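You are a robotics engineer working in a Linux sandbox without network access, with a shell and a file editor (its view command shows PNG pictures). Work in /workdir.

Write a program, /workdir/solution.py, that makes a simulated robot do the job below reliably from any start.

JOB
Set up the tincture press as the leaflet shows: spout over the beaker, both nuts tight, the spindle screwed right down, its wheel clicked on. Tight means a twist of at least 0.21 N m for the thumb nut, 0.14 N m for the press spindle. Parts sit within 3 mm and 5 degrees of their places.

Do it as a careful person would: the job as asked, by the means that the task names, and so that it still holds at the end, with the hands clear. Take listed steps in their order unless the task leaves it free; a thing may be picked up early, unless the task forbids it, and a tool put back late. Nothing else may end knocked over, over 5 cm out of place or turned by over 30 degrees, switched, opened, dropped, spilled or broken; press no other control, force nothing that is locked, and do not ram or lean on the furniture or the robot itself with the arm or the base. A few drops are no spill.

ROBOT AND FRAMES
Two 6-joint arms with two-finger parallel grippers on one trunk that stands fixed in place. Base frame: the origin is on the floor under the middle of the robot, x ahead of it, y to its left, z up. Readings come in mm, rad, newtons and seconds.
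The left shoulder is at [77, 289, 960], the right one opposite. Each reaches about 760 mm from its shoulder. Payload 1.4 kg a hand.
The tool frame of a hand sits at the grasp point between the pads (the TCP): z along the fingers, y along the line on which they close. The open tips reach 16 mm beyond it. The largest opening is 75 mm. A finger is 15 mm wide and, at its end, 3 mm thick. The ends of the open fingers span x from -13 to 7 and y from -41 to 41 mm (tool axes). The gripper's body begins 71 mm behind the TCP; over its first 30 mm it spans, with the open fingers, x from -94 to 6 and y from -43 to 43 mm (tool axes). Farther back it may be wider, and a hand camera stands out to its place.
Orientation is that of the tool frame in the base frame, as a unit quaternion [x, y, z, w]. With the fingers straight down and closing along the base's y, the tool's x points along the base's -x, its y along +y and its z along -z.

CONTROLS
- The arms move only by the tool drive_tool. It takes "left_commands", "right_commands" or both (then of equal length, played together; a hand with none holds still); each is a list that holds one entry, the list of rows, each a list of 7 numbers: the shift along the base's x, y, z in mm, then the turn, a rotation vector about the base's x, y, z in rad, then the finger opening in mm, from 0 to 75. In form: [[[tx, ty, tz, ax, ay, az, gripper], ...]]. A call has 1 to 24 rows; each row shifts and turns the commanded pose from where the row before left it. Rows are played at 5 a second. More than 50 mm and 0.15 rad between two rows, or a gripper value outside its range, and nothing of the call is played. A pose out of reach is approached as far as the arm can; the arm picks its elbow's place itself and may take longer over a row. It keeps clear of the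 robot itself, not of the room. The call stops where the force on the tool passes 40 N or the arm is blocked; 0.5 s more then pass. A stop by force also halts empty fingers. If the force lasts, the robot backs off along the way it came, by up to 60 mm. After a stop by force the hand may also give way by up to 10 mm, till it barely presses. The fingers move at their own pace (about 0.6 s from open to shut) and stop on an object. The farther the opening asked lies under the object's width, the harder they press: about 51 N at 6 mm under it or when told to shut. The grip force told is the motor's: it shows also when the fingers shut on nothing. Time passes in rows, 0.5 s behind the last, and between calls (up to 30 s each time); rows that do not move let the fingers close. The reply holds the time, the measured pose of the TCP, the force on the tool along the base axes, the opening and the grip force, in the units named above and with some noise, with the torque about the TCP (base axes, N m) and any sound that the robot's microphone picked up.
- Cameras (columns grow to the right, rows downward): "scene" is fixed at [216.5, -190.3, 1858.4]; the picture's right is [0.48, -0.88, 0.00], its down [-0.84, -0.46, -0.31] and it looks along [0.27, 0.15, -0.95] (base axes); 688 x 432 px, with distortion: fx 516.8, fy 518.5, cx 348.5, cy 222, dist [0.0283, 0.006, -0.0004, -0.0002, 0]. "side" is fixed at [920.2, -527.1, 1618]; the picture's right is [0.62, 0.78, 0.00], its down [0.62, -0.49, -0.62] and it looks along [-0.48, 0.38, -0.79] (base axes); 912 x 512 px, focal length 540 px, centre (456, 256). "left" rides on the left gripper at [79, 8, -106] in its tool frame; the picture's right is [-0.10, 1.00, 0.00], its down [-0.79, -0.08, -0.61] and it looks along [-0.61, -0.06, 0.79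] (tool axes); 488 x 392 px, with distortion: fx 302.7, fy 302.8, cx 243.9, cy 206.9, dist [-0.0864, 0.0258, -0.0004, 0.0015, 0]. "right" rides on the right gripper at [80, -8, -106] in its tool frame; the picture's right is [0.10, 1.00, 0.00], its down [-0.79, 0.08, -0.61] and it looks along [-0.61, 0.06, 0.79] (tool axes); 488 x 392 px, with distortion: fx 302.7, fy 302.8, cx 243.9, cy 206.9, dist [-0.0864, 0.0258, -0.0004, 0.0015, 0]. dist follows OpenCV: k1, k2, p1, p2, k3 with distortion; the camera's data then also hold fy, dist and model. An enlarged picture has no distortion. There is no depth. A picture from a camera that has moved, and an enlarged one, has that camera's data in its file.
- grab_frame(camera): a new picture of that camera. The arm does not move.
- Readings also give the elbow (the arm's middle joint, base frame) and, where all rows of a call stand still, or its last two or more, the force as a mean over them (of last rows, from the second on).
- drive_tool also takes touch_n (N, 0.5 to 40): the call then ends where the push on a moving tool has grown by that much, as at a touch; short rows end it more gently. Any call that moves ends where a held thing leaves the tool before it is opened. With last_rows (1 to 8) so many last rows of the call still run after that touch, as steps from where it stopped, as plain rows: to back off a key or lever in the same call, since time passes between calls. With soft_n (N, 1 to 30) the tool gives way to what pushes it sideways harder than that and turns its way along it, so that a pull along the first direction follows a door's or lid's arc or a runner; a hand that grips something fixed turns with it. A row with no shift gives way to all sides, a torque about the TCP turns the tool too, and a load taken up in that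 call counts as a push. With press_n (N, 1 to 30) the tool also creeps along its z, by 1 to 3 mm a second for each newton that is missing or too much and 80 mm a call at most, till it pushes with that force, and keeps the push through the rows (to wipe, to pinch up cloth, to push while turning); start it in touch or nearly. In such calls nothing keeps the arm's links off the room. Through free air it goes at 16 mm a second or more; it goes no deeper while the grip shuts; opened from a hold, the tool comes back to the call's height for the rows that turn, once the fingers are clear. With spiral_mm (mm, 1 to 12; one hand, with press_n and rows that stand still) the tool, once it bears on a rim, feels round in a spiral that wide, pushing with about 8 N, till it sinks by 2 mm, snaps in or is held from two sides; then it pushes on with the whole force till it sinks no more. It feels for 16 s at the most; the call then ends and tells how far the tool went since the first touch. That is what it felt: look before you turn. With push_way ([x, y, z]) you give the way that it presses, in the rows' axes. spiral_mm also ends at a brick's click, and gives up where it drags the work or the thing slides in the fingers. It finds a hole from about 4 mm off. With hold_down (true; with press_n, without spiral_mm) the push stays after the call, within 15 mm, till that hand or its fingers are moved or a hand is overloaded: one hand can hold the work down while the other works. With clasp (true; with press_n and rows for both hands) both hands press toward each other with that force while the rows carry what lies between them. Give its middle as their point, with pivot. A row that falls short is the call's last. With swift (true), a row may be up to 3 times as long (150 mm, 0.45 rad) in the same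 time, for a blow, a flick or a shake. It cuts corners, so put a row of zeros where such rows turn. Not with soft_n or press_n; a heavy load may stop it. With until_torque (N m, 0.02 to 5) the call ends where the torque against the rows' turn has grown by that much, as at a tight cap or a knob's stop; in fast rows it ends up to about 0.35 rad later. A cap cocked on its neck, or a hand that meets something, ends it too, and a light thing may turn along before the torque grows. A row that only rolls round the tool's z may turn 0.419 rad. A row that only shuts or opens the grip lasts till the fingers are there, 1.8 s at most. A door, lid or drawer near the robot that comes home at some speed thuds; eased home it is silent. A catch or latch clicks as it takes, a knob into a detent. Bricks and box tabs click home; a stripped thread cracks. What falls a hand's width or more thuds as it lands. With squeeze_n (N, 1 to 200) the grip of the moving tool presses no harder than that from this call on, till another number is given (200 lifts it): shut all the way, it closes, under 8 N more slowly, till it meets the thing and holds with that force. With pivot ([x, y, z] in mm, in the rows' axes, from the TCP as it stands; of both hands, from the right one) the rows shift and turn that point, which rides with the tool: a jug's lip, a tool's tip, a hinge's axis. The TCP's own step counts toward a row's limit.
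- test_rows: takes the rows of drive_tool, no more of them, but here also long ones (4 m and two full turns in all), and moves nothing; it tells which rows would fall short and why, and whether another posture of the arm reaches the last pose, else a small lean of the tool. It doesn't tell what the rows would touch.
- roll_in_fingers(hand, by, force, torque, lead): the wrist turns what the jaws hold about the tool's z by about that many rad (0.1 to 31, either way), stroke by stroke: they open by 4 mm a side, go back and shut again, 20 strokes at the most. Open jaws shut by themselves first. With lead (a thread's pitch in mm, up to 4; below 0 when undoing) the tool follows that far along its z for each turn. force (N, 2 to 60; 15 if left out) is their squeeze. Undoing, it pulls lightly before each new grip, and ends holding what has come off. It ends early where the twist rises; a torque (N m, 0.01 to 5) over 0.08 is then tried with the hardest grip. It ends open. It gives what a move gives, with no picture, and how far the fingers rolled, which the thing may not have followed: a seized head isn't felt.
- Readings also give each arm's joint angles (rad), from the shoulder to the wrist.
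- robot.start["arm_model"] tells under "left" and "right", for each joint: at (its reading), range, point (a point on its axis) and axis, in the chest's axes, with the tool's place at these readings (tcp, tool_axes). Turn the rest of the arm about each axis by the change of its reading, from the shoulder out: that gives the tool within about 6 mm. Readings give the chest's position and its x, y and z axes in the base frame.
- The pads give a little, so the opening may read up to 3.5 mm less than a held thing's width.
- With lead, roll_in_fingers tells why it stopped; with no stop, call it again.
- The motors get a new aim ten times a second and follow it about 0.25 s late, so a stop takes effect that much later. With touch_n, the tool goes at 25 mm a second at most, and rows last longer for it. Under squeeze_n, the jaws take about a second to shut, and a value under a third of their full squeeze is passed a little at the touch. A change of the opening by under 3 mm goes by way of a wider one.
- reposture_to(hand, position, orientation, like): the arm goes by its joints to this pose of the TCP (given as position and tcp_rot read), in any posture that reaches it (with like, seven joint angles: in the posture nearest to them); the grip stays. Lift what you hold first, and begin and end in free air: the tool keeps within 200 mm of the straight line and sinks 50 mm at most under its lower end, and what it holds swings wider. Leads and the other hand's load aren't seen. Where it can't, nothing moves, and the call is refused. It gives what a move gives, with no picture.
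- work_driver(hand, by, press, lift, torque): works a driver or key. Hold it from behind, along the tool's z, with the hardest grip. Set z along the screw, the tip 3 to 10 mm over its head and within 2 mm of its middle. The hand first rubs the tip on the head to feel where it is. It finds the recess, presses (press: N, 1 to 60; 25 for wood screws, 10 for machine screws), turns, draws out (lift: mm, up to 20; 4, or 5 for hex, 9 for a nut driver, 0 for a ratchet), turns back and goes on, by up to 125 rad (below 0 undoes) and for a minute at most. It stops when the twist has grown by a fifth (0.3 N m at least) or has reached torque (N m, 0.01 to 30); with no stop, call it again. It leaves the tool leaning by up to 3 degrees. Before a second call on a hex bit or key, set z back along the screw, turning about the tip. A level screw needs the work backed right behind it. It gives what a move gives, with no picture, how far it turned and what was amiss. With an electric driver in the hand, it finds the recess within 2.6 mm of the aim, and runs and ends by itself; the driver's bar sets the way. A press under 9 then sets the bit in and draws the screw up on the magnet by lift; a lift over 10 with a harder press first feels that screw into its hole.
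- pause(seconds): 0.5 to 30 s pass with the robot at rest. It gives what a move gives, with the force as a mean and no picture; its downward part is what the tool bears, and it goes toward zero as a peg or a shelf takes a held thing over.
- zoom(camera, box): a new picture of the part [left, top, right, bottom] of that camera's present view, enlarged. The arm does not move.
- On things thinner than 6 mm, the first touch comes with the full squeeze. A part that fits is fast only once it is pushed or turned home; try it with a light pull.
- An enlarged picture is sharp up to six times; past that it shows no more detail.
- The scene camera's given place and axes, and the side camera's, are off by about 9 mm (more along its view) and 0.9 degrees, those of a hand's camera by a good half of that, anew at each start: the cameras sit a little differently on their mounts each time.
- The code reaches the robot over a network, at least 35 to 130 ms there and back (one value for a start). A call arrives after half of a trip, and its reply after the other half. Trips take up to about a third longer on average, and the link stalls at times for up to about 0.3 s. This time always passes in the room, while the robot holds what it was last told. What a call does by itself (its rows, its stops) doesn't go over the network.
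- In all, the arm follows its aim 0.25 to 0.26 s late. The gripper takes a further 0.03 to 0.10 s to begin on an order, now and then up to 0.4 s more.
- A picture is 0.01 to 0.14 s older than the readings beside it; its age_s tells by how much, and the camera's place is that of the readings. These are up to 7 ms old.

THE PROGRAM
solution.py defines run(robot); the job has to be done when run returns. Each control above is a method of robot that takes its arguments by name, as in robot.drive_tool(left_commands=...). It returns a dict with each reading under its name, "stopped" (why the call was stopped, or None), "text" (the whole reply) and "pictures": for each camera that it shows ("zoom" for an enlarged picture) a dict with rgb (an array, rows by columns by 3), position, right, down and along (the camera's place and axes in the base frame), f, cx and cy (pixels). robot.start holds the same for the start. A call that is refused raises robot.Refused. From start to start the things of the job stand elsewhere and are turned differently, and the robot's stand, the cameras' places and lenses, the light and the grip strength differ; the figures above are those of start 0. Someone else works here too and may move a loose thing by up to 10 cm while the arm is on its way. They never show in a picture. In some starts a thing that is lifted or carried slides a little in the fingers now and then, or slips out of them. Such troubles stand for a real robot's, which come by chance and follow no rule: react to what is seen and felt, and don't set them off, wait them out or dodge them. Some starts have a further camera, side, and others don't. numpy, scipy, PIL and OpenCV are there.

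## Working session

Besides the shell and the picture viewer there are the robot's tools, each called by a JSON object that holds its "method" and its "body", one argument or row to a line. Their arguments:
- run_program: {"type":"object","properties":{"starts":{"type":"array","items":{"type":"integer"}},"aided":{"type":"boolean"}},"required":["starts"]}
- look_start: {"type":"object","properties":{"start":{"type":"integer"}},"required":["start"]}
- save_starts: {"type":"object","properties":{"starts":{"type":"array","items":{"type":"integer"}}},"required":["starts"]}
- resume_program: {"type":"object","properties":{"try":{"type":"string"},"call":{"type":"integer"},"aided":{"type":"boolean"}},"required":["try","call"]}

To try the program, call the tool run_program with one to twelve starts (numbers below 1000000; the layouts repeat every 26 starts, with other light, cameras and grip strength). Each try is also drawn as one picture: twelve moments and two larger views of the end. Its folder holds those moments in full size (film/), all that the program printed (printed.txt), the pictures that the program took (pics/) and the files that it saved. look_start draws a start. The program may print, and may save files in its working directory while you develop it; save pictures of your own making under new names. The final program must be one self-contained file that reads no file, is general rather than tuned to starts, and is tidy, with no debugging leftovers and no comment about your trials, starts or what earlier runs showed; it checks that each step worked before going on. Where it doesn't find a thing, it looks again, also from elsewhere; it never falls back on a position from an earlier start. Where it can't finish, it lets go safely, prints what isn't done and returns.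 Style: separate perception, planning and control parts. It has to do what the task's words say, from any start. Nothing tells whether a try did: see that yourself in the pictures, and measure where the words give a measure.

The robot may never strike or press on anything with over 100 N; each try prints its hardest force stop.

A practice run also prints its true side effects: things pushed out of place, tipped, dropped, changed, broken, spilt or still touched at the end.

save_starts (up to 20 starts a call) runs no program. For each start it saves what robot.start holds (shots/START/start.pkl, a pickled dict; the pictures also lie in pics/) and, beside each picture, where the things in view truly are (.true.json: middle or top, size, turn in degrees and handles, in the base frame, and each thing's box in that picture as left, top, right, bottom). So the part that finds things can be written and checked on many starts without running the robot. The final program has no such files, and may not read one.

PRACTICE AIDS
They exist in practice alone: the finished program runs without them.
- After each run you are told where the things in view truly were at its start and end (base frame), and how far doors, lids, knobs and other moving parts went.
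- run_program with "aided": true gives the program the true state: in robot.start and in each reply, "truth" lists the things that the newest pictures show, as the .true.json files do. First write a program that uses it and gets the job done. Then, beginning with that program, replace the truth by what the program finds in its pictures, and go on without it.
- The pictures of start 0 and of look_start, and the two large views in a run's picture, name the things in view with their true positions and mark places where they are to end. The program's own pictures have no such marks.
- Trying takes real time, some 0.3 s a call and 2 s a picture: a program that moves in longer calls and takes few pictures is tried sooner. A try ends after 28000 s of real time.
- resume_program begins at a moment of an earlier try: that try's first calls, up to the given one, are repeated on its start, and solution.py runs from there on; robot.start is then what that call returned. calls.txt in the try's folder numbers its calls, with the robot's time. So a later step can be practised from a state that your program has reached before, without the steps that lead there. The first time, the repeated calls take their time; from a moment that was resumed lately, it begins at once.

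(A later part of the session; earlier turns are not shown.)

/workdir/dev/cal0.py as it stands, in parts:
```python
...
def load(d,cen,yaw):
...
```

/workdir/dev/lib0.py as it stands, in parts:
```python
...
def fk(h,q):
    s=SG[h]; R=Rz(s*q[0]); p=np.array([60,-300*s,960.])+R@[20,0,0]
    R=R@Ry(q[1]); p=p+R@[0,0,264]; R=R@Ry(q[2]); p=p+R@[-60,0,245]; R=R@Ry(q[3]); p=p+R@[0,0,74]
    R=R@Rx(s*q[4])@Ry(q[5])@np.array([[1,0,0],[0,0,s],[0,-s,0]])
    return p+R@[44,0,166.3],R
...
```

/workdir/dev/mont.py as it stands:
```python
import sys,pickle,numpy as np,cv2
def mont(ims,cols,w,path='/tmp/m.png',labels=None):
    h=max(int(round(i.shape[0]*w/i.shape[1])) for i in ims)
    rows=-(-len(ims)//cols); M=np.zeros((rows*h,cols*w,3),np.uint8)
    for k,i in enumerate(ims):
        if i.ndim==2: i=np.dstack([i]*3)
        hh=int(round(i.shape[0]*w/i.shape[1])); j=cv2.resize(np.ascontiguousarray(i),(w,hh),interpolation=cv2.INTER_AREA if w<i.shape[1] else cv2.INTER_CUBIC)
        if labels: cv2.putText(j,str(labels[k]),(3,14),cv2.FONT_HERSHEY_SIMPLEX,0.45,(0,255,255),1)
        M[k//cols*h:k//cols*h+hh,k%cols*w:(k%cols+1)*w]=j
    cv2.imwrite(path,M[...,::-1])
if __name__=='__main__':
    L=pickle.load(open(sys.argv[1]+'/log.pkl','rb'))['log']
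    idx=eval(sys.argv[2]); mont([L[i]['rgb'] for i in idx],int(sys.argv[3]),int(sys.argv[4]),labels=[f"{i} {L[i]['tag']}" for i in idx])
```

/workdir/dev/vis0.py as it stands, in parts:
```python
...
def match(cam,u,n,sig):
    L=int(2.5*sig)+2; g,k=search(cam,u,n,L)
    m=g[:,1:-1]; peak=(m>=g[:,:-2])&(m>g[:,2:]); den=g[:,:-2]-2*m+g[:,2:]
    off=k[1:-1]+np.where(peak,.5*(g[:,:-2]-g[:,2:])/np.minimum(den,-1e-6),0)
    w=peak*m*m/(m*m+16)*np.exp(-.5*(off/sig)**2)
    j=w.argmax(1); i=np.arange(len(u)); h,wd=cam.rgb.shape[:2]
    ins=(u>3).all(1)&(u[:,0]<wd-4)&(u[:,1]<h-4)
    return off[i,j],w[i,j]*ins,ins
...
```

View /tmp/m.png

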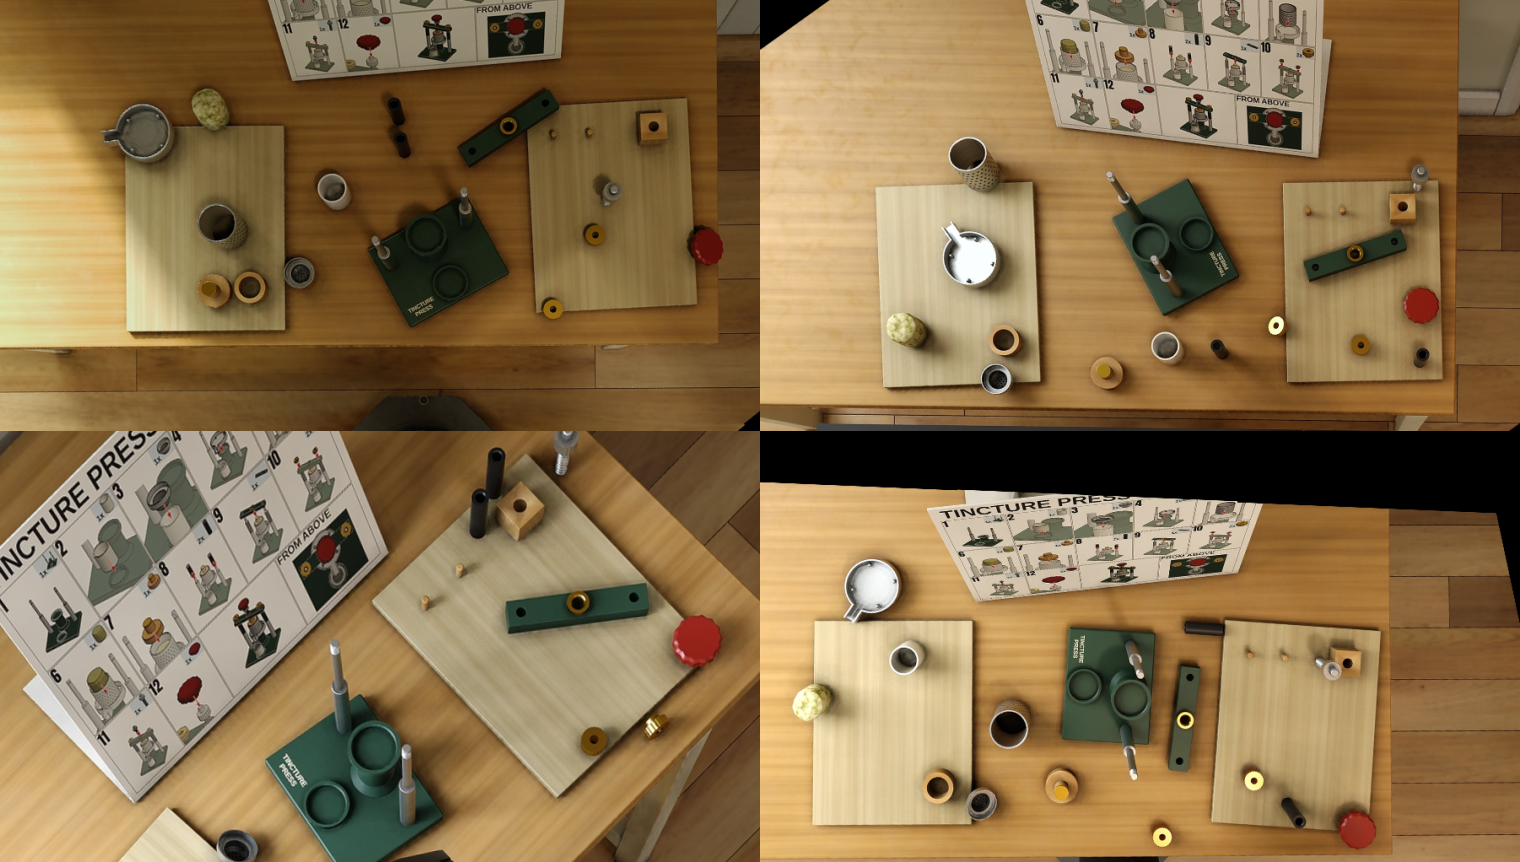

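```bash
cd /workdir && python3 dev/mont.py runs/010_start0 "[32,34,36,38,40,42,44,46,49,50,52,54]" 4 330 && cp /tmp/m.png /tmp/m2.png
```

```text
(no output)
```

View /tmp/m2.png

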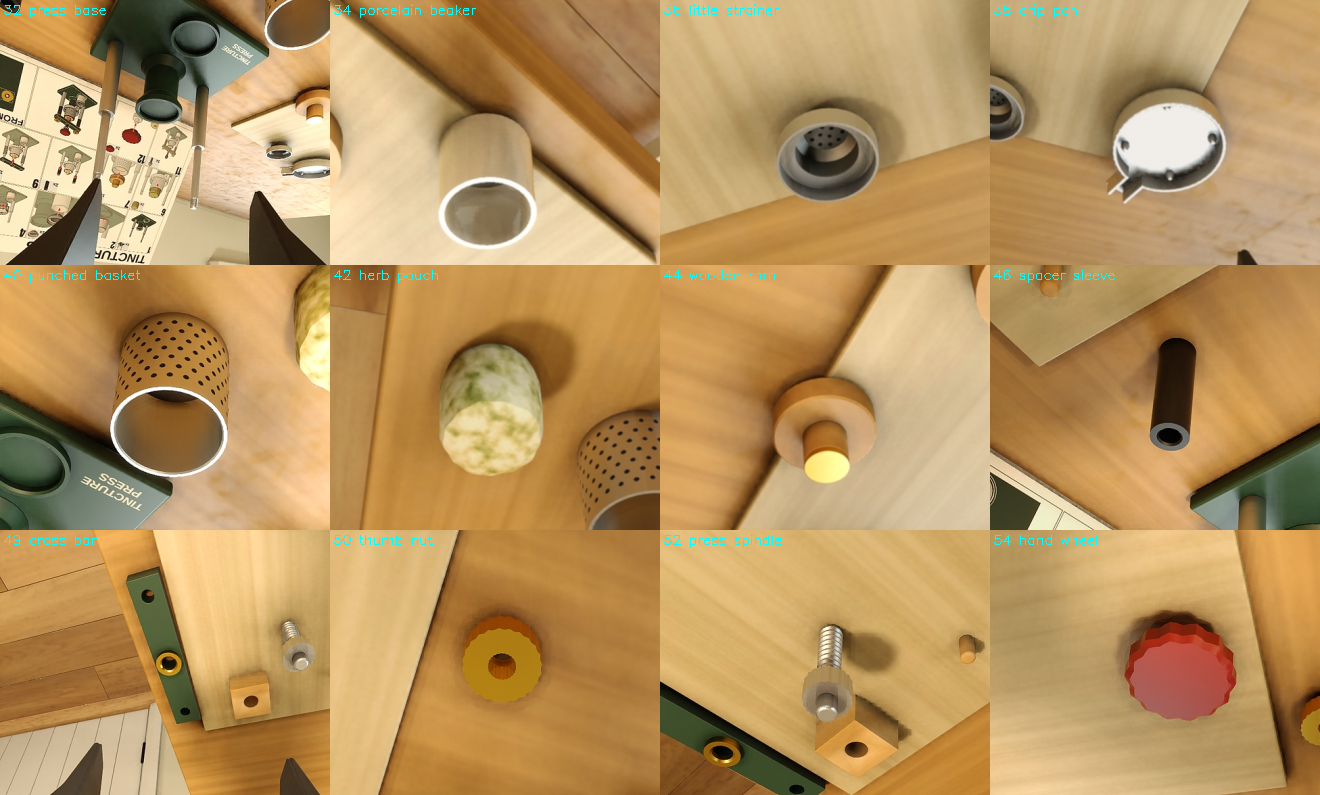

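```bash
cd /workdir && python3 -c "
import pickle,numpy as np,json,glob
L=pickle.load(open('runs/010_start0/log.pkl','rb'))
l=L['log'][34]; print({k:v for k,v in l.items() if k not in('rgb','read')}); print({k:v for k,v in l['read'].items() if k not in('truth',)})
print({k:v for k,v in L['start']['pictures']['left'].items() if k!='rgb'})
for s in range(16):
    T={}
    for f in glob.glob(f'shots/{s}/pics/*.true.json'):
        for t in json.load(open(f))['things']: T[(t['name'],tuple(t['centre']))]=t
    print(s,' '.join('%s(%d,%d%s)'%(n.split()[-1][:4],c[0],c[1],(',y%d'%t['yaw'] if n.split()[-1] in('base','bar','pan') else '')+(',t%d'%t['tilt'] if t['tilt']>2 else '')) for (n,c),t in T.items() if 'board' not in n))
"
```

```text
{'position': array([ 123.1,  107. , 1066.1]), 'right': array([-0.6931,  0.7201,  0.0333]), 'down': array([0.3788, 0.3245, 0.8667]), 'along': array([ 0.6134,  0.6133, -0.4977]), 'f': 1232.0, 'cx': 198.1, 'cy': 619.9, 'age_s': 0.043, 'cam': 'left', 'tag': 'porcelain beaker', 'box': [np.float64(197.76822210112834), np.float64(58.52354014931457), np.float64(313.0919974179576), np.float64(151.16067114152168)], 'truth': {'name': 'porcelain beaker', 'centre': [294.0, 305.0, 769.0], 'size': [44.0, 44.0, 42.0], 'yaw': 46.0, 'tilt': 0, 'foot_top_z': [748.0, 790.0]}}
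{'stopped': None, 't': 61.9, 'left_position': [204.5, 187.6, 996.8], 'left_tcp_rot': [-0.408, 0.892, 0.079, 0.177], 'left_contact_force': [3.7, -4.3, 2.9], 'left_moment': [-0.02, 0.05, 0.06], 'left_gripper_width': 74.7, 'left_finger_force': 0.0, 'left_joint angles': [0.784, -0.33, 0.0, 2.016, 1.482, 1.96, 1.646], 'left_elbow': [10.1, 343.4, 1208.5], 'right_position': [202.7, -521.3, 996.3], 'right_tcp_rot': [0.479, 0.878, -0.008, -0.005], 'right_contact_force': [2.6, -2.5, 0.6], 'right_moment': [-0.1, 0.04, -0.04], 'right_gripper_width': 74.7, 'right_finger_force': 0.1, 'right_joint angles': [-0.988, 0.138, 0.0, 1.613, 1.393, 1.59, 0.012], 'right_elbow': [92.7, -348.3, 1223.5], "left joints allow a turn about the tool's z of": [3.84, -0.349], 'chest position': [-0.2, 0.0, 960.0], 'chest axes': [[1.0, 0.0, 0.0], [0.0, 1.0, 0.0], [0.0, 0.0, 1.0]]}
{'position': array([ 232.1,  123.7, 1084.6]), 'right': array([ 0.1012,  0.9948, -0.0086]), 'down': array([ 0.7863, -0.0746,  0.6133]), 'along': array([ 0.6095, -0.0688, -0.7898]), 'f': 302.7, 'cx': 243.9, 'cy': 206.9, 'fy': 302.8, 'dist': array([-0.0864,  0.0258, -0.0004,  0.0015,  0.    ]), 'model': 'radial', 'age_s': 0.029}
0 base(539,-7,y-81) beak(294,305) stra(571,294) pan(574,420,y69) bask(393,8) pouc(307,40) ram(460,193) slee(559,-184) slee(318,-116) bar(517,-487,y1) nut(437,-191) nut(275,-275) spin(513,-366) whee(344,-336)
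1 base(314,43,y-83) beak(360,198) stra(293,-99) pan(497,83,y-68) bask(300,411) pouc(661,271) ram(440,228) slee(525,-300) slee(454,-437) bar(468,-112,y-2) nut(266,-217) nut(368,-283) spin(547,-416) whee(257,-351)
2 base(484,-89,y-85) beak(405,234) stra(294,144,t22) pan(561,331,y13) bask(469,134) pouc(640,201,t18) ram(308,-7) slee(384,-216) slee(604,-198) bar(519,-474,y107) nut(478,-329) nut(424,-421) spin(622,-543) whee(360,-512)
3 base(451,4,y86) beak(315,31) stra(253,430,t25) pan(532,532,y-89,t18) bask(496,304) pouc(382,505) ram(604,370,t12) slee(425,186) slee(729,-264) bar(396,-287,y-93) nut(347,-126) nut(243,-217) spin(526,-364) whee(307,-351)
4 base(434,-84,y-62) beak(541,75) stra(416,130) pan(632,379,y-173) bask(484,242) pouc(667,264,t14) ram(390,263) slee(608,-31) slee(660,-22) bar(637,-194,y122,t4) nut(357,-259) nut(470,-325) spin(525,-344) whee(450,-493,t24)
5 base(569,-74,y-147) beak(369,9) stra(381,-77) pan(704,400,y5) bask(417,320) pouc(512,317) ram(548,148) slee(497,-555) slee(721,-301) bar(519,-312,y83) nut(375,-328) nut(453,-362) spin(605,-529) whee(427,-513)
6 base(481,142,y96) beak(278,189) stra(232,360) pan(564,507,y-31) bask(500,373) pouc(393,397) ram(285,462) slee(333,50) slee(404,-125) bar(435,-275,y-121) nut(258,-94) nut(249,-227) spin(553,-238) whee(303,-308)
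7 base(556,-123,y-89) beak(604,332) stra(386,-114) pan(524,56,y100) bask(514,245) pouc(375,305) ram(385,49) slee(328,-356) slee(285,-398) bar(523,-468,y-69) nut(401,-291) nut(430,-376) spin(662,-423) whee(373,-455)
8 base(404,27,y-37) beak(409,341) stra(541,222) pan(602,422,y22,t11) bask(515,303) pouc(371,474) ram(518,534) slee(274,-152) slee(488,-403) bar(440,-245,y-90) nut(385,-139) nut(283,-237) spin(525,-273) whee(345,-322)
9 base(464,-69,y29) beak(300,-61) stra(246,206) pan(445,256,y125) bask(581,241,t11) pouc(321,346) ram(261,37) slee(298,-144) slee(287,-461) bar(453,-356,y-71) nut(339,-235,t30) nut(309,-366) spin(567,-455) whee(372,-461)
10 base(370,406,y-146) beak(220,484) stra(294,545,t25) pan(152,732,y131) bask(2,496,t13) pouc(228,626) ram(34,600) slee(672,259) slee(718,241) bar(574,145,y-83) nut(418,126) nut(438,53,t90) spin(746,161) whee(529,7) leaf(573,582)
11 base(465,-38,y-98) beak(272,-10) stra(333,-116) pan(574,365,y115) bask(244,313,t14) pouc(451,436) ram(550,166) slee(492,-332) slee(251,-129) bar(629,-409,y85) nut(287,-258) nut(266,-362) spin(448,-391) whee(415,-462)
12 base(386,67,y-27) beak(558,179,t18) stra(340,-90) pan(698,337,y-57) bask(382,429) pouc(462,517) ram(428,228) slee(340,-211) slee(456,-105) bar(717,-359,y-88) nut(513,-217) nut(400,-275) spin(564,-386) whee(313,-391)
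13 base(479,35,y176) beak(530,347) stra(301,237,t22) pan(629,412,y-124) bask(427,187) pouc(462,493) ram(322,109) slee(291,-249) slee(569,-116,t90) bar(428,-85,y-7) nut(245,-49) nut(335,-192) spin(515,-301) whee(259,-352)
14 base(358,46,y-178) beak(377,254,t23) stra(530,252) pan(718,384,y172) bask(266,464) pouc(383,485) ram(532,345) slee(309,-283) slee(659,-311) bar(437,-116,y2,t12) nut(381,-221) nut(241,-270) spin(475,-350) whee(322,-356)
15 base(389,-52,y18) beak(315,132) stra(576,471) pan(441,290,y-165) bask(549,284) pouc(421,141) ram(293,235,t14) slee(580,-102) slee(617,-231) bar(574,77,y82) nut(314,-207) nut(295,-316,t6) spin(597,-331) whee(319,-389)
```

```bash
mkdir -p /workdir/src && cd /workdir
cat > src/00_head.py <<'EOF'
"""Sets up the tincture press with two arms.

Geometry    rigid motions and the shapes of the parts and of the hand
Perception  finds the parts and measures their poses by fitting their outlines to pictures
Planning    arm model, clearance, choice of grasps, paths and the place for the base
Control     arm motions, the single skills and the job

Lengths are in mm, angles in rad; a pose is a 4 x 4 matrix in the base frame.
"""
import heapq
import itertools
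from functools import cached_property

import cv2
import numpy as np
from scipy.optimize import least_squares
from scipy.spatial.transform import Rotation


class Setback(Exception):
    """A step did not work out; it may be tried again."""


EOF
cat > src/10_geom.py <<'EOF'
# ======================================================================================
# Geometry
# ======================================================================================

TABLE = 740.0
BOARD_TOP = TABLE + 8.0
UP = np.array([0.0, 0.0, 1.0])
norm = np.linalg.norm


def shift(x=0.0, y=0.0, z=0.0):
    """Translation; the arguments may be arrays."""
    x, y, z = np.broadcast_arrays(x, y, z)
    pose = np.zeros(x.shape + (4, 4)) + np.eye(4)
    pose[..., 0, 3], pose[..., 1, 3], pose[..., 2, 3] = x, y, z
    return pose


def spin(axis, angle):
    """Rotation about 'x', 'y' or 'z'; the angle may be an array."""
    i, j = {'x': (1, 2), 'y': (2, 0), 'z': (0, 1)}[axis]
    pose = np.zeros(np.shape(angle) + (4, 4)) + np.eye(4)
    pose[..., i, i] = pose[..., j, j] = np.cos(angle)
    pose[..., j, i] = np.sin(angle)
    pose[..., i, j] = -np.sin(angle)
    return pose


def motion(vector):
    """Pose from a rotation vector and a shift."""
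    pose = shift(*vector[3:])
    pose[:3, :3] = Rotation.from_rotvec(vector[:3]).as_matrix()
    return pose


def as_vector(pose):
    return np.concatenate([Rotation.from_matrix(pose[..., :3, :3]).as_rotvec(), pose[..., :3, 3]], -1)


def inverse(pose):
    back = np.zeros_like(pose) + np.eye(4)
    back[..., :3, :3] = np.swapaxes(pose[..., :3, :3], -1, -2)
    back[..., :3, 3:] = -back[..., :3, :3] @ pose[..., :3, 3:]
    return back


def apply(pose, points):
    """Points (n, 3) under one pose or under an array of poses."""
    return np.asarray(points, float) @ np.swapaxes(pose[..., :3, :3], -1, -2) + pose[..., None, :3, 3]


def place(pose, point=(0.0, 0.0, 0.0)):
    return pose[..., :3, :3] @ np.asarray(point, float) + pose[..., :3, 3]


def heading(pose):
    return np.arctan2(pose[..., 1, 0], pose[..., 0, 0])


def lean(pose):
    """Angle between the z axis of a pose and the vertical."""
    return np.arccos(np.clip(pose[..., 2, 2], -1, 1))


def wrap(angle):
    return (angle + np.pi) % (2 * np.pi) - np.pi


def turned_about(point, rotation_vector):
    return shift(*point) @ motion(np.r_[rotation_vector, 0, 0, 0]) @ shift(*-np.asarray(point))


def between(first, last, count):
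    """Poses on the straight way from first (left out) to last."""
    step = as_vector(inverse(first) @ last)
    return np.array([first @ motion(step * k / count) for k in range(1, count + 1)])


def lathe(*profile, at=(0.0, 0.0)):
    """A turned body, given by the corners (radius, height) of its section, anticlockwise."""
    return np.array(profile, float), np.array(at, float)


class Shape:
    """A rigid body of turned pieces and boxes, with its origin in the middle of its foot."""

    def __init__(self, lathes=(), boxes=()):
        self.boxes = np.array(boxes, float).reshape(-1, 2, 3)
        circles, flanks, tubes = [], [], []
        for profile, at in lathes:
            pairs = list(zip(profile, np.roll(profile, -1, 0)))
            circles += [(*at, r, z) for r, z in profile if r > 0]
            flanks += [(*at, *a, *b) for a, b in pairs if b[1] > a[1] and min(a[0], b[0]) > 0]
            levels = np.unique(profile[:, 1])
            for low, high in zip(levels, levels[1:]):
                walls = [(a, b) for a, b in pairs if min(a[1], b[1]) <= low and max(a[1], b[1]) >= high]
                slices = 1 + int(max(abs(a[0] - b[0]) for a, b in walls) / 3)
                cuts = np.linspace(low, high, slices + 1)
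                for z0, z1 in zip(cuts, cuts[1:]):
                    radii = np.sort([[a[0] + (b[0] - a[0]) * (z - a[1]) / (b[1] - a[1]) for a, b in walls]
                                     for z in (z0, z1)])
                    inner, outer = radii[:, 0].max(), radii[:, -1].min()
                    tubes.append((*at, min(inner, outer - 0.7), outer, z0, z1))
        self.circles, self.flanks = np.reshape(circles, (-1, 4)), np.reshape(flanks, (-1, 6))
        self.tubes = np.reshape(tubes, (-1, 6))
        self.samples = {}
        points = self.creases(3.0)[0]
        self.middle = (points.min(0) + points.max(0)) / 2
        self.radius = norm(points - self.middle, axis=1).max()
        self.height = points[:, 2].max()
        self.spread = norm(points[:, :2], axis=1).max()
        self.symmetric = not len(self.boxes) and not self.circles[:, :2].any()

    def creases(self, step):
        """Points on the sharp edges, and the directions of the edges there."""
        if step not in self.samples:
            points, tangents = [], []
            for x, y, r, z in self.circles:
                a = np.linspace(0, 2 * np.pi, max(10, int(2 * np.pi * r / step)), endpoint=False)
                points.append(np.c_[x + r * np.cos(a), y + r * np.sin(a), z + 0 * a])
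                tangents.append(np.c_[-np.sin(a), np.cos(a), 0 * a])
            for box, k, i, j in itertools.product(self.boxes, range(3), range(2), range(2)):
                count = max(1, int((box[1, k] - box[0, k]) / step))
                line = np.empty((count, 3))
                line[:, k] = box[0, k] + (np.arange(count) + 0.5) / count * (box[1, k] - box[0, k])
                line[:, k - 1], line[:, k - 2] = box[i, k - 1], box[j, k - 2]
                points.append(line)
                tangents.append(np.tile(np.eye(3)[k], (count, 1)))
            self.samples[step] = np.vstack(points), np.vstack(tangents)
        return self.samples[step]

    def outline(self, eye, step):
        """The creases together with the silhouettes of the turned pieces as seen from eye."""
        points, tangents = ([part] for part in self.creases(step))
        for x, y, r0, z0, r1, z1 in self.flanks:
            cosine = (r0 + (r1 - r0) * (eye[2] - z0) / (z1 - z0)) / (np.hypot(eye[0] - x, eye[1] - y) + 1e-9)
            count = int(np.hypot(r1 - r0, z1 - z0) / step)
            if abs(cosine) < 1 and count:
                for a in np.arctan2(eye[1] - y, eye[0] - x) + np.arccos(cosine) * np.array([1, -1]):
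                    out = np.array([np.cos(a), np.sin(a), 0])
                    way = (r1 - r0) * out + (z1 - z0) * UP
                    points.append([x, y, z0] + r0 * out + (np.arange(count)[:, None] + 0.5) / count * way)
                    tangents.append(np.tile(way / norm(way), (count, 1)))
        return np.vstack(points), np.vstack(tangents)

    def hides(self, points, eye, skin=0.15):
        """Which of the points have a piece of the body between them and the eye."""
        ray = (eye - points)[:, None] + 1e-9
        start = points[:, None]
        hidden = np.zeros(len(points), bool)
        if len(self.tubes):
            inner, outer, low, high = self.tubes[:, 2:].T
            ends = np.stack([(low + skin - start[..., 2]), (high - skin - start[..., 2])]) / ray[..., 2]
            near, far = np.maximum(ends.min(0), 0), np.minimum(ends.max(0), 1)
            off = start[..., :2] - self.tubes[:, :2]
            a, b, c = (ray[..., :2] ** 2).sum(-1), (off * ray[..., :2]).sum(-1), (off ** 2).sum(-1)
            least, first, last = (c + t * (2 * b + t * a) for t in (np.clip(-b / a, near, far), near, far))
            beyond_bore = (inner == 0) | (np.maximum(first, last) > (inner + skin) ** 2)
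            hidden |= ((near < far) & (least < (outer - skin) ** 2) & beyond_bore).any(1)
        if len(self.boxes):
            ends = np.stack([self.boxes[:, 0] + skin - start, self.boxes[:, 1] - skin - start]) / ray
            hidden |= (np.maximum(ends.min(0).max(-1), 0) < np.minimum(ends.max(0).min(-1), 1)).any(1)
        return hidden

    def distance(self, points):
        """Signed distance of the points from the body."""
        least = np.full(len(points), np.inf)
        for x, y, inner, outer, low, high in self.tubes:
            r = np.hypot(points[:, 0] - x, points[:, 1] - y)
            across = np.maximum(r - outer, inner - r) if inner else r - outer
            along = np.maximum(points[:, 2] - high, low - points[:, 2])
            outside = np.hypot(np.maximum(across, 0), np.maximum(along, 0))
            least = np.minimum(least, outside + np.minimum(np.maximum(across, along), 0))
        for low, high in self.boxes:
            gap = np.maximum(points - high, low - points)
            least = np.minimum(least, norm(np.maximum(gap, 0), axis=1) + np.minimum(gap.max(1), 0))
        return least


POST_X, POST_Y, POST_TOP, SHOULDER = 66.3, 31.3, 189.0, 103.8
RING_Y, PLATE, PAN_SEAT = -39.3, 11.8, 69.0
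POST = (0, PLATE), (9, PLATE), (9, SHOULDER), (4.9, SHOULDER), (4.9, POST_TOP), (0, POST_TOP)
BAR_TOP, BUSH_TOP = 15.8, 21.0

SHAPES = {
    'base': Shape([lathe(*POST, at=(POST_X, POST_Y)), lathe(*POST, at=(-POST_X, POST_Y)),
                   lathe((0, PLATE), (30, PLATE), (21.9, 23), (21.9, 60.5), (30, 69.3), (30, 74.9), (24.9, 74.9),
                         (24.9, PAN_SEAT), (0, PAN_SEAT), at=(0, POST_Y)),
                   lathe((23.3, PLATE), (26.9, PLATE), (26.9, 17.5), (23.3, 17.5), at=(0, RING_Y))],
                  [((-88, -69, 0), (88, 69, PLATE))]),
    'beaker': Shape([lathe((0, 0), (22, 0), (22, 42), (19.4, 42), (19.4, 3.6), (0, 3.6))]),
    'strainer': Shape([lathe((0, 0), (10, 0), (16, 8), (16, 14.6), (23.5, 14.6), (23.5, 23), (22.15, 23),
                             (22.15, 16), (14.7, 16), (14.7, 8), (9.5, 1.5), (0, 1.5))]),
    'pan': Shape([lathe((0, 0), (24, 0), (24, 5.5), (42, 5.5), (42, 23), (40.5, 23), (40.5, 9), (0, 9))],
                 [((7, -66.6, 7), (9.3, -41, 22.2)), ((-9.3, -66.6, 7), (-7, -41, 22.2))]),
    'basket': Shape([lathe((0, 0), (29, 0), (29, 56), (26.7, 56), (26.7, 2), (0, 2))]),
    'pouch': Shape([lathe((0, 0), (20, 0), (23.7, 6), (23.7, 38), (22.3, 44), (0, 44))]),
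    'ram': Shape([lathe((0, 0), (25.5, 0), (25.5, 12.6), (10.8, 12.6), (10.8, 34), (0, 34))]),
    'sleeve': Shape([lathe((6.2, 0), (9.9, 0), (9.9, 58), (6.2, 58))]),
    'bar': Shape([lathe((8.6, BAR_TOP), (13, BAR_TOP), (13, BUSH_TOP), (8.6, BUSH_TOP))]
                 + [lathe((5.7, 0), (5.71, 0), (5.7, BAR_TOP), at=(x, 0)) for x in (-POST_X, POST_X)],
                 [((-82, -15, 0), (82, 15, BAR_TOP))]),
    'nut': Shape([lathe((5.2, 0), (9, 0), (9, 4), (14.8, 4), (14.8, 16), (5.2, 16))]),
    'spindle': Shape([lathe((0, 0), (6.5, 0), (6.5, 44.7), (13.7, 44.7), (13.7, 56.8), (5.9, 56.8), (5.9, 67),
                            (0, 67))]),
    'wheel': Shape([lathe((0, 0), (12, 0), (12, 12.4), (27.5, 12.4), (27.5, 19.4), (26, 24), (0, 24))]),
    'board': Shape(boxes=[((-125, -160, 0), (125, 160, 8))]),
    'ring': Shape([lathe((15, 0), (23, 0), (23, 17), (15, 17))]),
    'block': Shape([lathe((7, 23.9), (7.01, 23.9), (7, 24))], [((-20, -20, 0), (20, 20, 24))]),
    'pin': Shape([lathe((0, 0), (4.5, 0), (4.5, 14), (0, 14))]),
}


class Thing:
    """A body in the room, as far as it is known."""

    def __init__(self, kind, pose):
        self.kind, self.pose = kind, pose

    @property
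    def shape(self):
        return SHAPES[self.kind]

    @property
    def middle(self):
        return place(self.pose, self.shape.middle)


FINGERTIP = 16.0
FINGER_BACK = (-72, -57, -52, -39, -17, 8, 16), (-96, -96, -75, -50, -30, -10, -3)
FINGER_THICKNESS = (-44, -26, -11, 1, 16), (25, 14, 8, 5, 3)


def finger_balls():
    """Balls (x, y, z, radius) that fill the finger on the +y side of the shut hand."""
    balls, z = [], FINGERTIP - 2
    while z > -72:
        r = max(2.0, np.interp(z, *FINGER_THICKNESS) / 2)
        back = np.interp(z, *FINGER_BACK)
        balls += [(x, r, z, r) for x in np.linspace(back + r, 7 - r, 1 + int((7 - back) / (1.7 * r)))]
        z -= 1.7 * r
    return np.array(balls)


FINGER = finger_balls()
PALM = np.array([(x, y, -81, 11) for x in np.linspace(-85, -3, 6) for y in np.linspace(-34, 34, 5)]
                + [(-44, 0, z, 31) for z in (-105, -130)] + [(x, 0, -122, 12) for x in range(-10, 70, 15)]
                + [(85, 0, -120, 26), (-44, 0, -185, 56)], float)


def hand_balls(opening):
    finger = FINGER + [0, opening / 2, 0, 0]
    return np.vstack([finger, finger * [1, -1, 1, 1], PALM])


def behind_fingers(points, eye, opening):
    """Which of the points a finger hides from the eye, all in tool axes."""
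    hidden = np.zeros(len(points), bool)
    for side, depth in itertools.product((-1, 1), (0.3, 3.5, 8, 14)):
        t = (side * (opening / 2 + depth) - points[:, 1]) / (eye[1] - points[:, 1] + 1e-9)
        x, _, z = (points + t[:, None] * (eye - points)).T
        hidden |= ((t > 0) & (t < 1) & (z < FINGERTIP + 2) & (x < 9) & (x > np.interp(z, *FINGER_BACK) - 2)
                   & (depth < np.interp(z, *FINGER_THICKNESS) + 2))
    return hidden


EOF
cat > src/20_vision.py <<'EOF'
# ======================================================================================
# Perception: pictures and outline fitting
# ======================================================================================

DIRECTIONS = 8


def given_camera_pose(data):
    u, _, vt = np.linalg.svd(np.c_[data['right'], data['down'], data['along']])
    pose = shift(*data['position'])
    pose[:3, :3] = u @ vt
    return pose


class Picture:
    """An undistorted picture with the pose of its camera; a hand's picture also knows the fingers."""

    def __init__(self, rgb, focal, centre, pose, mount=None, opening=0.0):
        self.rgb, self.focal, self.centre, self.pose = rgb, focal, np.array(centre) - 0.5, pose
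        self.mount, self.opening = mount, opening
        self.size = np.array(rgb.shape[1::-1])

    @property
    def eye(self):
        return self.pose[:3, 3]

    def pixels(self, points):
        local = (points - self.eye) @ self.pose[:3, :3]
        return local[..., :2] / np.maximum(local[..., 2:], 1.0) * self.focal + self.centre

    def shows(self, pixels, border=4):
        return ((pixels > border) & (pixels < self.size - 1 - border)).all(-1)

    def on_level(self, pixels, height):
        """Where the rays through the pixels meet a level plane."""
        flat = (np.asarray(pixels, float) - self.centre) / self.focal
        rays = np.concatenate([flat, np.ones_like(flat[..., :1])], -1) @ self.pose[:3, :3].T
        return self.eye + rays * (height - self.eye[2]) / rays[..., 2:]

    def scale(self, point):
        """Pixels for each mm at a point."""
        return self.focal / max((point - self.eye) @ self.pose[:3, 2], 30.0)

    @cached_property
    def gradients(self):
        """Products (xx, xy, yy) of the colour gradients, in units of a just noticeable edge."""
        image = cv2.GaussianBlur(self.rgb.astype(np.float32), (0, 0), 0.8)
        gx, gy = cv2.Sobel(image, -1, 1, 0, scale=1 / 8), cv2.Sobel(image, -1, 0, 1, scale=1 / 8)
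        level = cv2.GaussianBlur(image.mean(2), (0, 0), 6) + 8
        products = np.dstack([(gx * gx).sum(2), (gx * gy).sum(2), (gy * gy).sum(2)]) / level[..., None]
        grain = np.median(products[::4, ::4, 0] + products[::4, ::4, 2])
        return products / np.float32(0.12 + 4 * grain)

    @cached_property
    def edge_maps(self):
        """For each direction of the normal, how well each pixel lies on such an edge (0 to 1)."""
        xx, xy, yy = cv2.split(self.gradients)
        maps = []
        for angle in np.arange(DIRECTIONS) * np.pi / DIRECTIONS:
            c, s = np.float32(np.cos(angle)), np.float32(np.sin(angle))
            across = c * c * xx + 2 * c * s * xy + s * s * yy
            maps.append(cv2.GaussianBlur(across / (across + 1.5) * (across / (xx + yy + 1e-4)) ** 3, (0, 0), 1.2))
        return maps

    def nearest_edges(self, pixels, normals, width):
        """For each point, the distance along its normal to the best edge nearby, and that edge's weight."""
        steps = np.arange(-int(2.5 * width) - 2, int(2.5 * width) + 3, dtype=np.float32)
        where = (pixels[:, None] + steps[:, None] * normals[:, None]).astype(np.float32)
        xx, xy, yy = cv2.split(cv2.remap(self.gradients, where[..., 0], where[..., 1], cv2.INTER_LINEAR))
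        c, s = normals[:, :1], normals[:, 1:]
        across = np.maximum(c * c * xx + 2 * c * s * xy + s * s * yy, 0)
        strength = np.sqrt(across)
        before, here, after = strength[:, :-2], strength[:, 1:-1], strength[:, 2:]
        peak = (here >= before) & (here > after)
        offset = steps[1:-1] + peak * 0.5 * (before - after) / np.minimum(before - 2 * here + after, -1e-6)
        quality = (across / (across + 1) * (across / (xx + yy + 1e-4)) ** 3)[:, 1:-1]
        weight = peak * quality * np.exp(-0.5 * (offset / width) ** 2)
        best = np.arange(len(pixels)), weight.argmax(1)
        return offset[best], weight[best]


def visible_edges(picture, things, hiders=(), spacing=5.0):
    """Points and directions of those edges of the things that the picture can show."""
    points, tangents = [], []
    for thing in things:
        step = 1.5 ** round(np.log(spacing / picture.scale(thing.middle)) / np.log(1.5))
        p, t = thing.shape.outline(place(inverse(thing.pose), picture.eye), step)
        points.append(apply(thing.pose, p))
        tangents.append(t @ thing.pose[:3, :3].T)
    points, tangents = np.vstack(points), np.vstack(tangents)
    seen = picture.shows(picture.pixels(points))
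    for thing in (*things, *hiders):
        back = inverse(thing.pose)
        seen[seen] = ~thing.shape.hides(apply(back, points[seen]), place(back, picture.eye))
    if picture.mount is not None:
        to_tool = picture.mount @ inverse(picture.pose)
        seen &= ~behind_fingers(apply(to_tool, points), picture.mount[:3, 3], picture.opening)
    return points[seen], tangents[seen]


def edge_normals(picture, points, tangents):
    pixels = picture.pixels(points)
    along = picture.pixels(points + 0.1 * tangents) - pixels
    return pixels, along[:, ::-1] * [1, -1] / (norm(along, axis=1, keepdims=True) + 1e-12)


def moved(things, move):
    return [Thing(thing.kind, move @ thing.pose) for thing in things]


def fit(pictures, things, frame, doubt, hiders=(), widths=(6, 4, 2.5, 1.5, 1.2)):
    """The rigid motion that lays the things' edges on those of the pictures, and how well they lie (0 to 1).

    doubt holds the expected size of the three turns and three shifts, in the axes of frame.
    """
    prior = np.diag(1 / np.array(doubt, float) ** 2)
    change, to_frame, score = np.eye(4), inverse(frame), 0.0
    for width in widths:
        start = frame @ change @ to_frame
        edges = [(picture, *visible_edges(picture, moved(things, start), hiders)) for picture in pictures]
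        edges = [entry for entry in edges if len(entry[1]) >= 8]
        if not edges:
            return np.eye(4), 0.0
        for _ in range(3):
            since = frame @ change @ to_frame @ inverse(start)
            matrix, vector, weights = prior.copy(), -prior @ as_vector(change), []
            for picture, points, tangents in edges:
                points = apply(since, points)
                pixels, normals = edge_normals(picture, points, tangents @ since[:3, :3].T)
                offset, weight = picture.nearest_edges(pixels, normals, width)
                slope = np.c_[normals * picture.focal, -((pixels - picture.centre) * normals).sum(1)]
                slope /= ((points - picture.eye) @ picture.pose[:3, 2])[:, None]
                slope = slope @ (to_frame @ picture.pose)[:3, :3].T
                jacobian = np.c_[np.cross(apply(to_frame, points), slope), slope]
                trust = weight / (2 * width) ** 2
                matrix += jacobian.T @ (jacobian * trust[:, None])
                vector += jacobian.T @ (trust * offset)
                weights.append(weight)
            change = motion(np.linalg.solve(matrix, vector)) @ change
            score = float(np.concatenate(weights).mean())
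    return frame @ change @ to_frame, score


def slide_search(picture, things, reach, hiders=()):
    """The level shift, up to reach mm, under which the things' edges match best, and that match."""
    points, tangents = visible_edges(picture, things, hiders)
    if len(points) < 8:
        return np.eye(4), 0.0
    middle = points.mean(0)
    span = int(reach * picture.scale(middle)) + 1
    pixels, normals = edge_normals(picture, points, tangents)
    pixels = np.round(pixels).astype(int)
    turns = np.round(np.arctan2(normals[:, 1], normals[:, 0]) / np.pi * DIRECTIONS).astype(int) % DIRECTIONS
    low, high = pixels.min(0) - span, pixels.max(0) + span + 1
    start, stop = np.maximum(low, 0), np.minimum(high, picture.size)
    window = np.zeros((DIRECTIONS, *(high - low)[::-1]), np.float32)
    for k, edge_map in enumerate(picture.edge_maps):
        window[k, start[1] - low[1]:stop[1] - low[1], start[0] - low[0]:stop[0] - low[0]] = \
            edge_map[start[1]:stop[1], start[0]:stop[0]]
    total = np.zeros((2 * span + 1, 2 * span + 1), np.float32)
    for (x, y), k in zip(pixels - low - span, turns):
        total += window[k, y:y + 2 * span + 1, x:x + 2 * span + 1]
    y, x = np.unravel_index(total.argmax(), total.shape)
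    found = picture.on_level(picture.pixels(middle) + [x - span, y - span], middle[2])
    return shift(*(found - middle)), float(total.max()) / len(points)


EOF
cat > src/40_kin.py <<'EOF'
# ======================================================================================
# Planning: the arm's model and its calibration
# ======================================================================================

JOINT_RANGE = np.array([[-2.583, -1.536, 0.035, -1.536, 0.035, -2.059], [3.019, 2.059, 3.054, 1.536, 3.107, 2.059]])
UPPER_ARM, FOREARM, WRIST, HAND = 264.0, (-60.0, 0.0, 245.0), 74.0, (44.0, 0.0, 166.3)
DOWN = spin('y', np.pi)

# What is calibrated: joint offsets, camera mount (turn, shift), sag for each N m, and play of the joints.
OFFSET, MOUNT, SAG, PLAY = slice(0, 6), slice(6, 12), slice(12, 18), slice(18, 24)
USUAL_ERROR = np.r_[np.zeros(12), np.array([0, 1, 3.5, 3, 3, 0, 3, 0, 0, 0, 1, 1]) / 1000]
ERROR_DOUBT = np.r_[0.02, 0.03, 0.03, 0.04, 0.06, 0.06, [0.009] * 3, [4.5] * 3,
                    np.array([0.01, 2.5, 3, 6, 6, 0.01, 1.5, 0.01, 0.01, 0.01, 1.5, 1.5]) / 1000]


class ArmModel:
    """Kinematics of one arm, and how its true joint angles and camera differ from the readings."""

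    def __init__(self, side, chest):
        self.sign = 1 if side == 'right' else -1
        self.root = chest @ shift(60, -300 * self.sign, 0)
        self.flange = spin('x', -self.sign * np.pi / 2) @ shift(*HAND)
        self.error = USUAL_ERROR.copy()
        self.given_mount = np.eye(4)

    def links(self, q):
        """Frames at the shoulder, the elbow, the two wrist joints and the tool."""
        q = np.moveaxis(np.asarray(q), -1, 0)
        shoulder = self.root @ spin('z', self.sign * q[0]) @ shift(20) @ spin('y', q[1])
        elbow = shoulder @ shift(z=UPPER_ARM) @ spin('y', q[2])
        pitch = elbow @ shift(*FOREARM) @ spin('y', q[3])
        wrist = pitch @ shift(z=WRIST) @ spin('x', self.sign * q[4])
        return shoulder, elbow, pitch, wrist, wrist @ spin('y', q[5]) @ self.flange

    def tool(self, q):
        return self.links(q)[-1]

    def joints(self, tool):
        """Joint angles for tool poses; not a number where the arm is too short."""
        local = inverse(self.root) @ tool @ inverse(self.flange)
        x, y, z = np.moveaxis(local[..., :3, 3], -1, 0)
        azimuth = np.arctan2(y, x)
        local = spin('z', -azimuth) @ local
        roll_axis = local[..., :3, 1] * self.sign
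        swing = np.arccos(np.clip(self.sign * roll_axis[..., 1], -1, 1))
        pitch = np.arctan2(roll_axis[..., 0], roll_axis[..., 2]) % (2 * np.pi)
        rest = spin('x', -self.sign * swing) @ spin('y', -pitch) @ local
        roll = np.arctan2(-rest[..., 2, 0], rest[..., 0, 0])
        out, up = np.hypot(x, y) - 20 - WRIST * np.sin(pitch), z - WRIST * np.cos(pitch)
        forearm = norm(FOREARM)
        cosine = (out ** 2 + up ** 2 - UPPER_ARM ** 2 - forearm ** 2) / (2 * UPPER_ARM * forearm)
        bend = np.arccos(np.where(abs(cosine) < 1, cosine, np.nan))
        lift = np.arctan2(out, up) - np.arctan2(forearm * np.sin(bend), UPPER_ARM + forearm * cosine)
        elbow = bend + np.arctan2(-FOREARM[0], FOREARM[2])
        return np.stack([self.sign * azimuth, lift, elbow, pitch - lift - elbow, swing, roll], -1)

    def room(self, q):
        """How far true joint angles are from the ends of their ranges and from the stretched elbow."""
        read = q - self.error[OFFSET]
        room = np.minimum(read - JOINT_RANGE[0], JOINT_RANGE[1] - read)
        room[..., 2] = np.minimum(room[..., 2], (read[..., 2] - 0.45) / 2)
        room[..., 4] = (room[..., 4] - 0.3) / 2
        return np.nan_to_num(room, nan=-1.0).min(-1)

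    def load(self, q):
        """Rough torque of the arm's weight on each joint, N m."""
        shoulder, elbow, pitch, wrist, tool = self.links(q)
        masses = ((1.2, (place(shoulder) + place(elbow)) / 2), (0.9, (place(elbow) + place(pitch)) / 2),
                  (0.45, place(wrist)), (0.8, place(tool, (-44, 0, -110))))
        axes = shoulder[..., :3, 1], elbow[..., :3, 1], pitch[..., :3, 1], self.sign * wrist[..., :3, 0]
        torque = np.zeros(np.shape(q))
        for k, (frame, axis) in enumerate(zip((shoulder, elbow, pitch, wrist), axes)):
            moment = sum(mass * (where - place(frame)) for mass, where in masses[k:])
            torque[..., k + 1] = (np.cross(moment, -9.81e-3 * UP) * axis).sum(-1)
        return torque

    def bias(self, q, slack, error=None):
        """True minus read joint angles; slack (-1 to 1) tells which way each joint last took up its play."""
        error = self.error if error is None else error
        return error[OFFSET] + error[SAG] * self.load(q) - error[PLAY] * slack

    def mount(self, error=None):
        """True pose of the hand's camera in the tool frame."""
        return self.given_mount @ motion((self.error if error is None else error)[MOUNT])

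    def camera(self, read, slack, error=None):
        return self.tool(read + self.bias(read, slack, error)) @ self.mount(error)

    def balls(self, q):
        """Centres and radii of balls round the wrist and the forearm."""
        _, elbow, pitch, wrist, _ = (place(frame) for frame in self.links(q))
        centres = [wrist, (wrist + pitch) / 2] + [pitch + (elbow - pitch) * t for t in (0, 0.25, 0.5, 0.75, 1)]
        return np.stack(centres, -2), np.full(7, 48.0)


SIGHT_DOUBT = np.array([0.003, 0.003, 0.003, 1.0, 1.0, 1.0])
SIGHT_POINT = shift(0, 0, 70)


def sighting_errors(model, error, base, read, slack, base_in_camera):
    """How far the base, as a camera saw it, lies from its supposed pose, in units of the usual scatter."""
    seen = model.camera(read, slack, error) @ base_in_camera
    return as_vector(inverse(base @ SIGHT_POINT) @ seen @ SIGHT_POINT) / SIGHT_DOUBT


def on_table(x, y, yaw):
    return shift(x, y, TABLE) @ spin('z', yaw)


def calibrate(models, sightings, stands):
    """Fits the arms' errors and the base's stands to all sightings of the base.

    A sighting is (side, number of the stand, read joints, slack, base in camera); stands holds the
    first guess (x, y, yaw) of each place where the base stood. Returns the fitted stands.
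    """
    sides, count = list(models), len(USUAL_ERROR)
    guess, stand_doubt = np.array(stands), np.array([25.0, 25.0, 0.1])
    columns = {side: [np.array(column) for column in zip(*[s[1:] for s in sightings if s[0] == side])]
               for side in sides}

    def unpack(x):
        errors = USUAL_ERROR + x[:2 * count].reshape(2, count) * ERROR_DOUBT
        return errors, guess + x[2 * count:].reshape(-1, 3) * stand_doubt

    def residuals(x):
        errors, places = unpack(x)
        rows = [x]
        for side, error in zip(sides, errors):
            if columns[side]:
                stand, *seen = columns[side]
                off = sighting_errors(models[side], error, on_table(*places[stand].T), *seen).ravel()
                rows.append(off / (1 + (off / 2) ** 2) ** 0.25)
        return np.concatenate(rows)

    start = np.r_[np.ravel([(models[side].error - USUAL_ERROR) / ERROR_DOUBT for side in sides]), np.zeros(guess.size)]
    errors, places = unpack(least_squares(residuals, start, method='lm', xtol=1e-4, ftol=1e-4).x)
    for side, error in zip(sides, errors):
        models[side].error = error
    return places


EOF
python3 - <<'EOF'
import sys; sys.path.insert(0,'/workdir/dev')
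ns={}
exec(''.join(open('/workdir/src/'+f).read() for f in ('00_head.py','10_geom.py','20_vision.py','40_kin.py')),ns)
globals().update(ns)
import lib0,pickle,glob
for h in('left','right'):
    m=ArmModel(h,shift(0,0,960)); q=np.array([.3,.2,1.5,1.2,1.3,.4]); T=m.tool(q); p,R=lib0.fk(h,q)
    print(abs(T[:3,3]-p).max(),abs(T[:3,:3]-R).max(),m.joints(T)-q, m.load(q))
print(len(FINGER),len(PALM),{k:len(s.tubes) for k,s in SHAPES.items()})
for s in range(16):
    d=pickle.load(open(f'/workdir/shots/{s}/start.pkl','rb')); print(s,d['chest position'],d['chest axes'][0],d['pictures']['scene']['rgb'].shape,d['pictures']['left']['rgb'].shape,round(d['pictures']['left']['f']),'side' in d['pictures'],d['left_position'],d['right_position'])
EOF
```

```text
0.0 5.551115123125783e-17 [ 0.00000000e+00  1.66533454e-16 -2.22044605e-16  0.00000000e+00
  0.00000000e+00  0.00000000e+00] [0.         5.91462685 4.49969196 0.31895904 0.1147598  0.        ]
0.0 5.551115123125783e-17 [ 0.00000000e+00  1.66533454e-16 -2.22044605e-16  0.00000000e+00
  0.00000000e+00  0.00000000e+00] [0.         5.91462685 4.49969196 0.31895904 0.1147598  0.        ]
54 40 {'base': 16, 'beaker': 2, 'strainer': 9, 'pan': 3, 'basket': 2, 'pouch': 4, 'ram': 2, 'sleeve': 1, 'bar': 3, 'nut': 2, 'spindle': 3, 'wheel': 3, 'board': 0, 'ring': 1, 'block': 1, 'pin': 1}
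0 [-0.2, 0.0, 960.0] [1.0, 0.0, 0.0] (432, 688, 3) (392, 488, 3) 303 True [311.9, 114.6, 977.5] [248.8, -475.4, 1023.2]
1 [0.1, -0.0, 960.1] [1.0, 0.0, 0.0] (432, 688, 3) (392, 488, 3) 303 True [251.7, 105.0, 1031.6] [254.1, -470.4, 1022.6]
2 [-0.0, 0.1, 960.2] [1.0, 0.0, 0.0] (432, 688, 3) (392, 488, 3) 303 True [268.8, 54.2, 977.4] [320.9, -228.2, 1000.2]
3 [0.1, 0.2, 960.0] [1.0, 0.0004, 0.0] (432, 688, 3) (392, 488, 3) 303 True [249.3, 480.9, 1000.3] [309.2, -132.7, 979.4]
4 [0.0, 0.1, 960.0] [1.0, 0.0004, 0.0] (432, 688, 3) (392, 488, 3) 303 True [267.0, 459.5, 975.3] [258.0, -464.6, 1012.6]
5 [-0.0, 0.1, 960.0] [1.0, 0.0, 0.0] (432, 688, 3) (392, 488, 3) 303 True [313.3, 103.2, 978.1] [242.1, -486.9, 1008.6]
6 [0.0, -0.1, 959.8] [1.0, 0.0004, 0.0] (432, 688, 3) (392, 488, 3) 303 True [289.6, 267.3, 1016.2] [295.6, -403.9, 974.8]
7 [0.1, 0.1, 960.0] [1.0, 0.0, 0.0] (432, 688, 3) (392, 488, 3) 303 True [301.3, 391.8, 976.5] [350.1, -293.1, 977.4]
8 [0.2, 0.1, 960.0] [1.0, 0.0004, 0.0] (432, 688, 3) (392, 488, 3) 303 True [325.0, 223.9, 1008.5] [267.6, -58.1, 976.6]
9 [-0.1, -0.0, 960.0] [1.0, 0.0, 0.0] (432, 688, 3) (392, 488, 3) 303 True [262.9, 69.5, 977.9] [318.6, -232.8, 977.6]
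10 [-0.1, -0.1, 960.0] [1.0, 0.0, 0.0] (432, 688, 3) (392, 488, 3) 303 True [288.6, 367.1, 1012.4] [316.0, -346.5, 973.4]
11 [-0.1, 0.1, 960.0] [1.0, 0.0, 0.0] (432, 688, 3) (392, 488, 3) 303 True [264.0, 66.1, 977.6] [301.3, -141.3, 1000.7]
12 [0.0, -0.0, 960.0] [1.0, 0.0004, 0.0] (432, 688, 3) (392, 488, 3) 303 True [264.7, 462.9, 975.8] [263.4, -464.7, 974.8]
13 [-0.0, 0.0, 959.9] [1.0, 0.0004, 0.0] (432, 688, 3) (392, 488, 3) 303 True [333.6, 210.0, 977.2] [305.7, -133.0, 977.9]
14 [0.0, -0.0, 960.0] [1.0, 0.0004, 0.0] (432, 688, 3) (392, 488, 3) 303 True [244.0, 484.2, 1026.2] [264.4, -70.2, 1009.4]
15 [-0.2, -0.0, 960.0] [1.0, 0.0004, 0.0] (432, 688, 3) (392, 488, 3) 303 True [291.8, 166.1, 977.0] [309.2, -128.7, 977.5]
```

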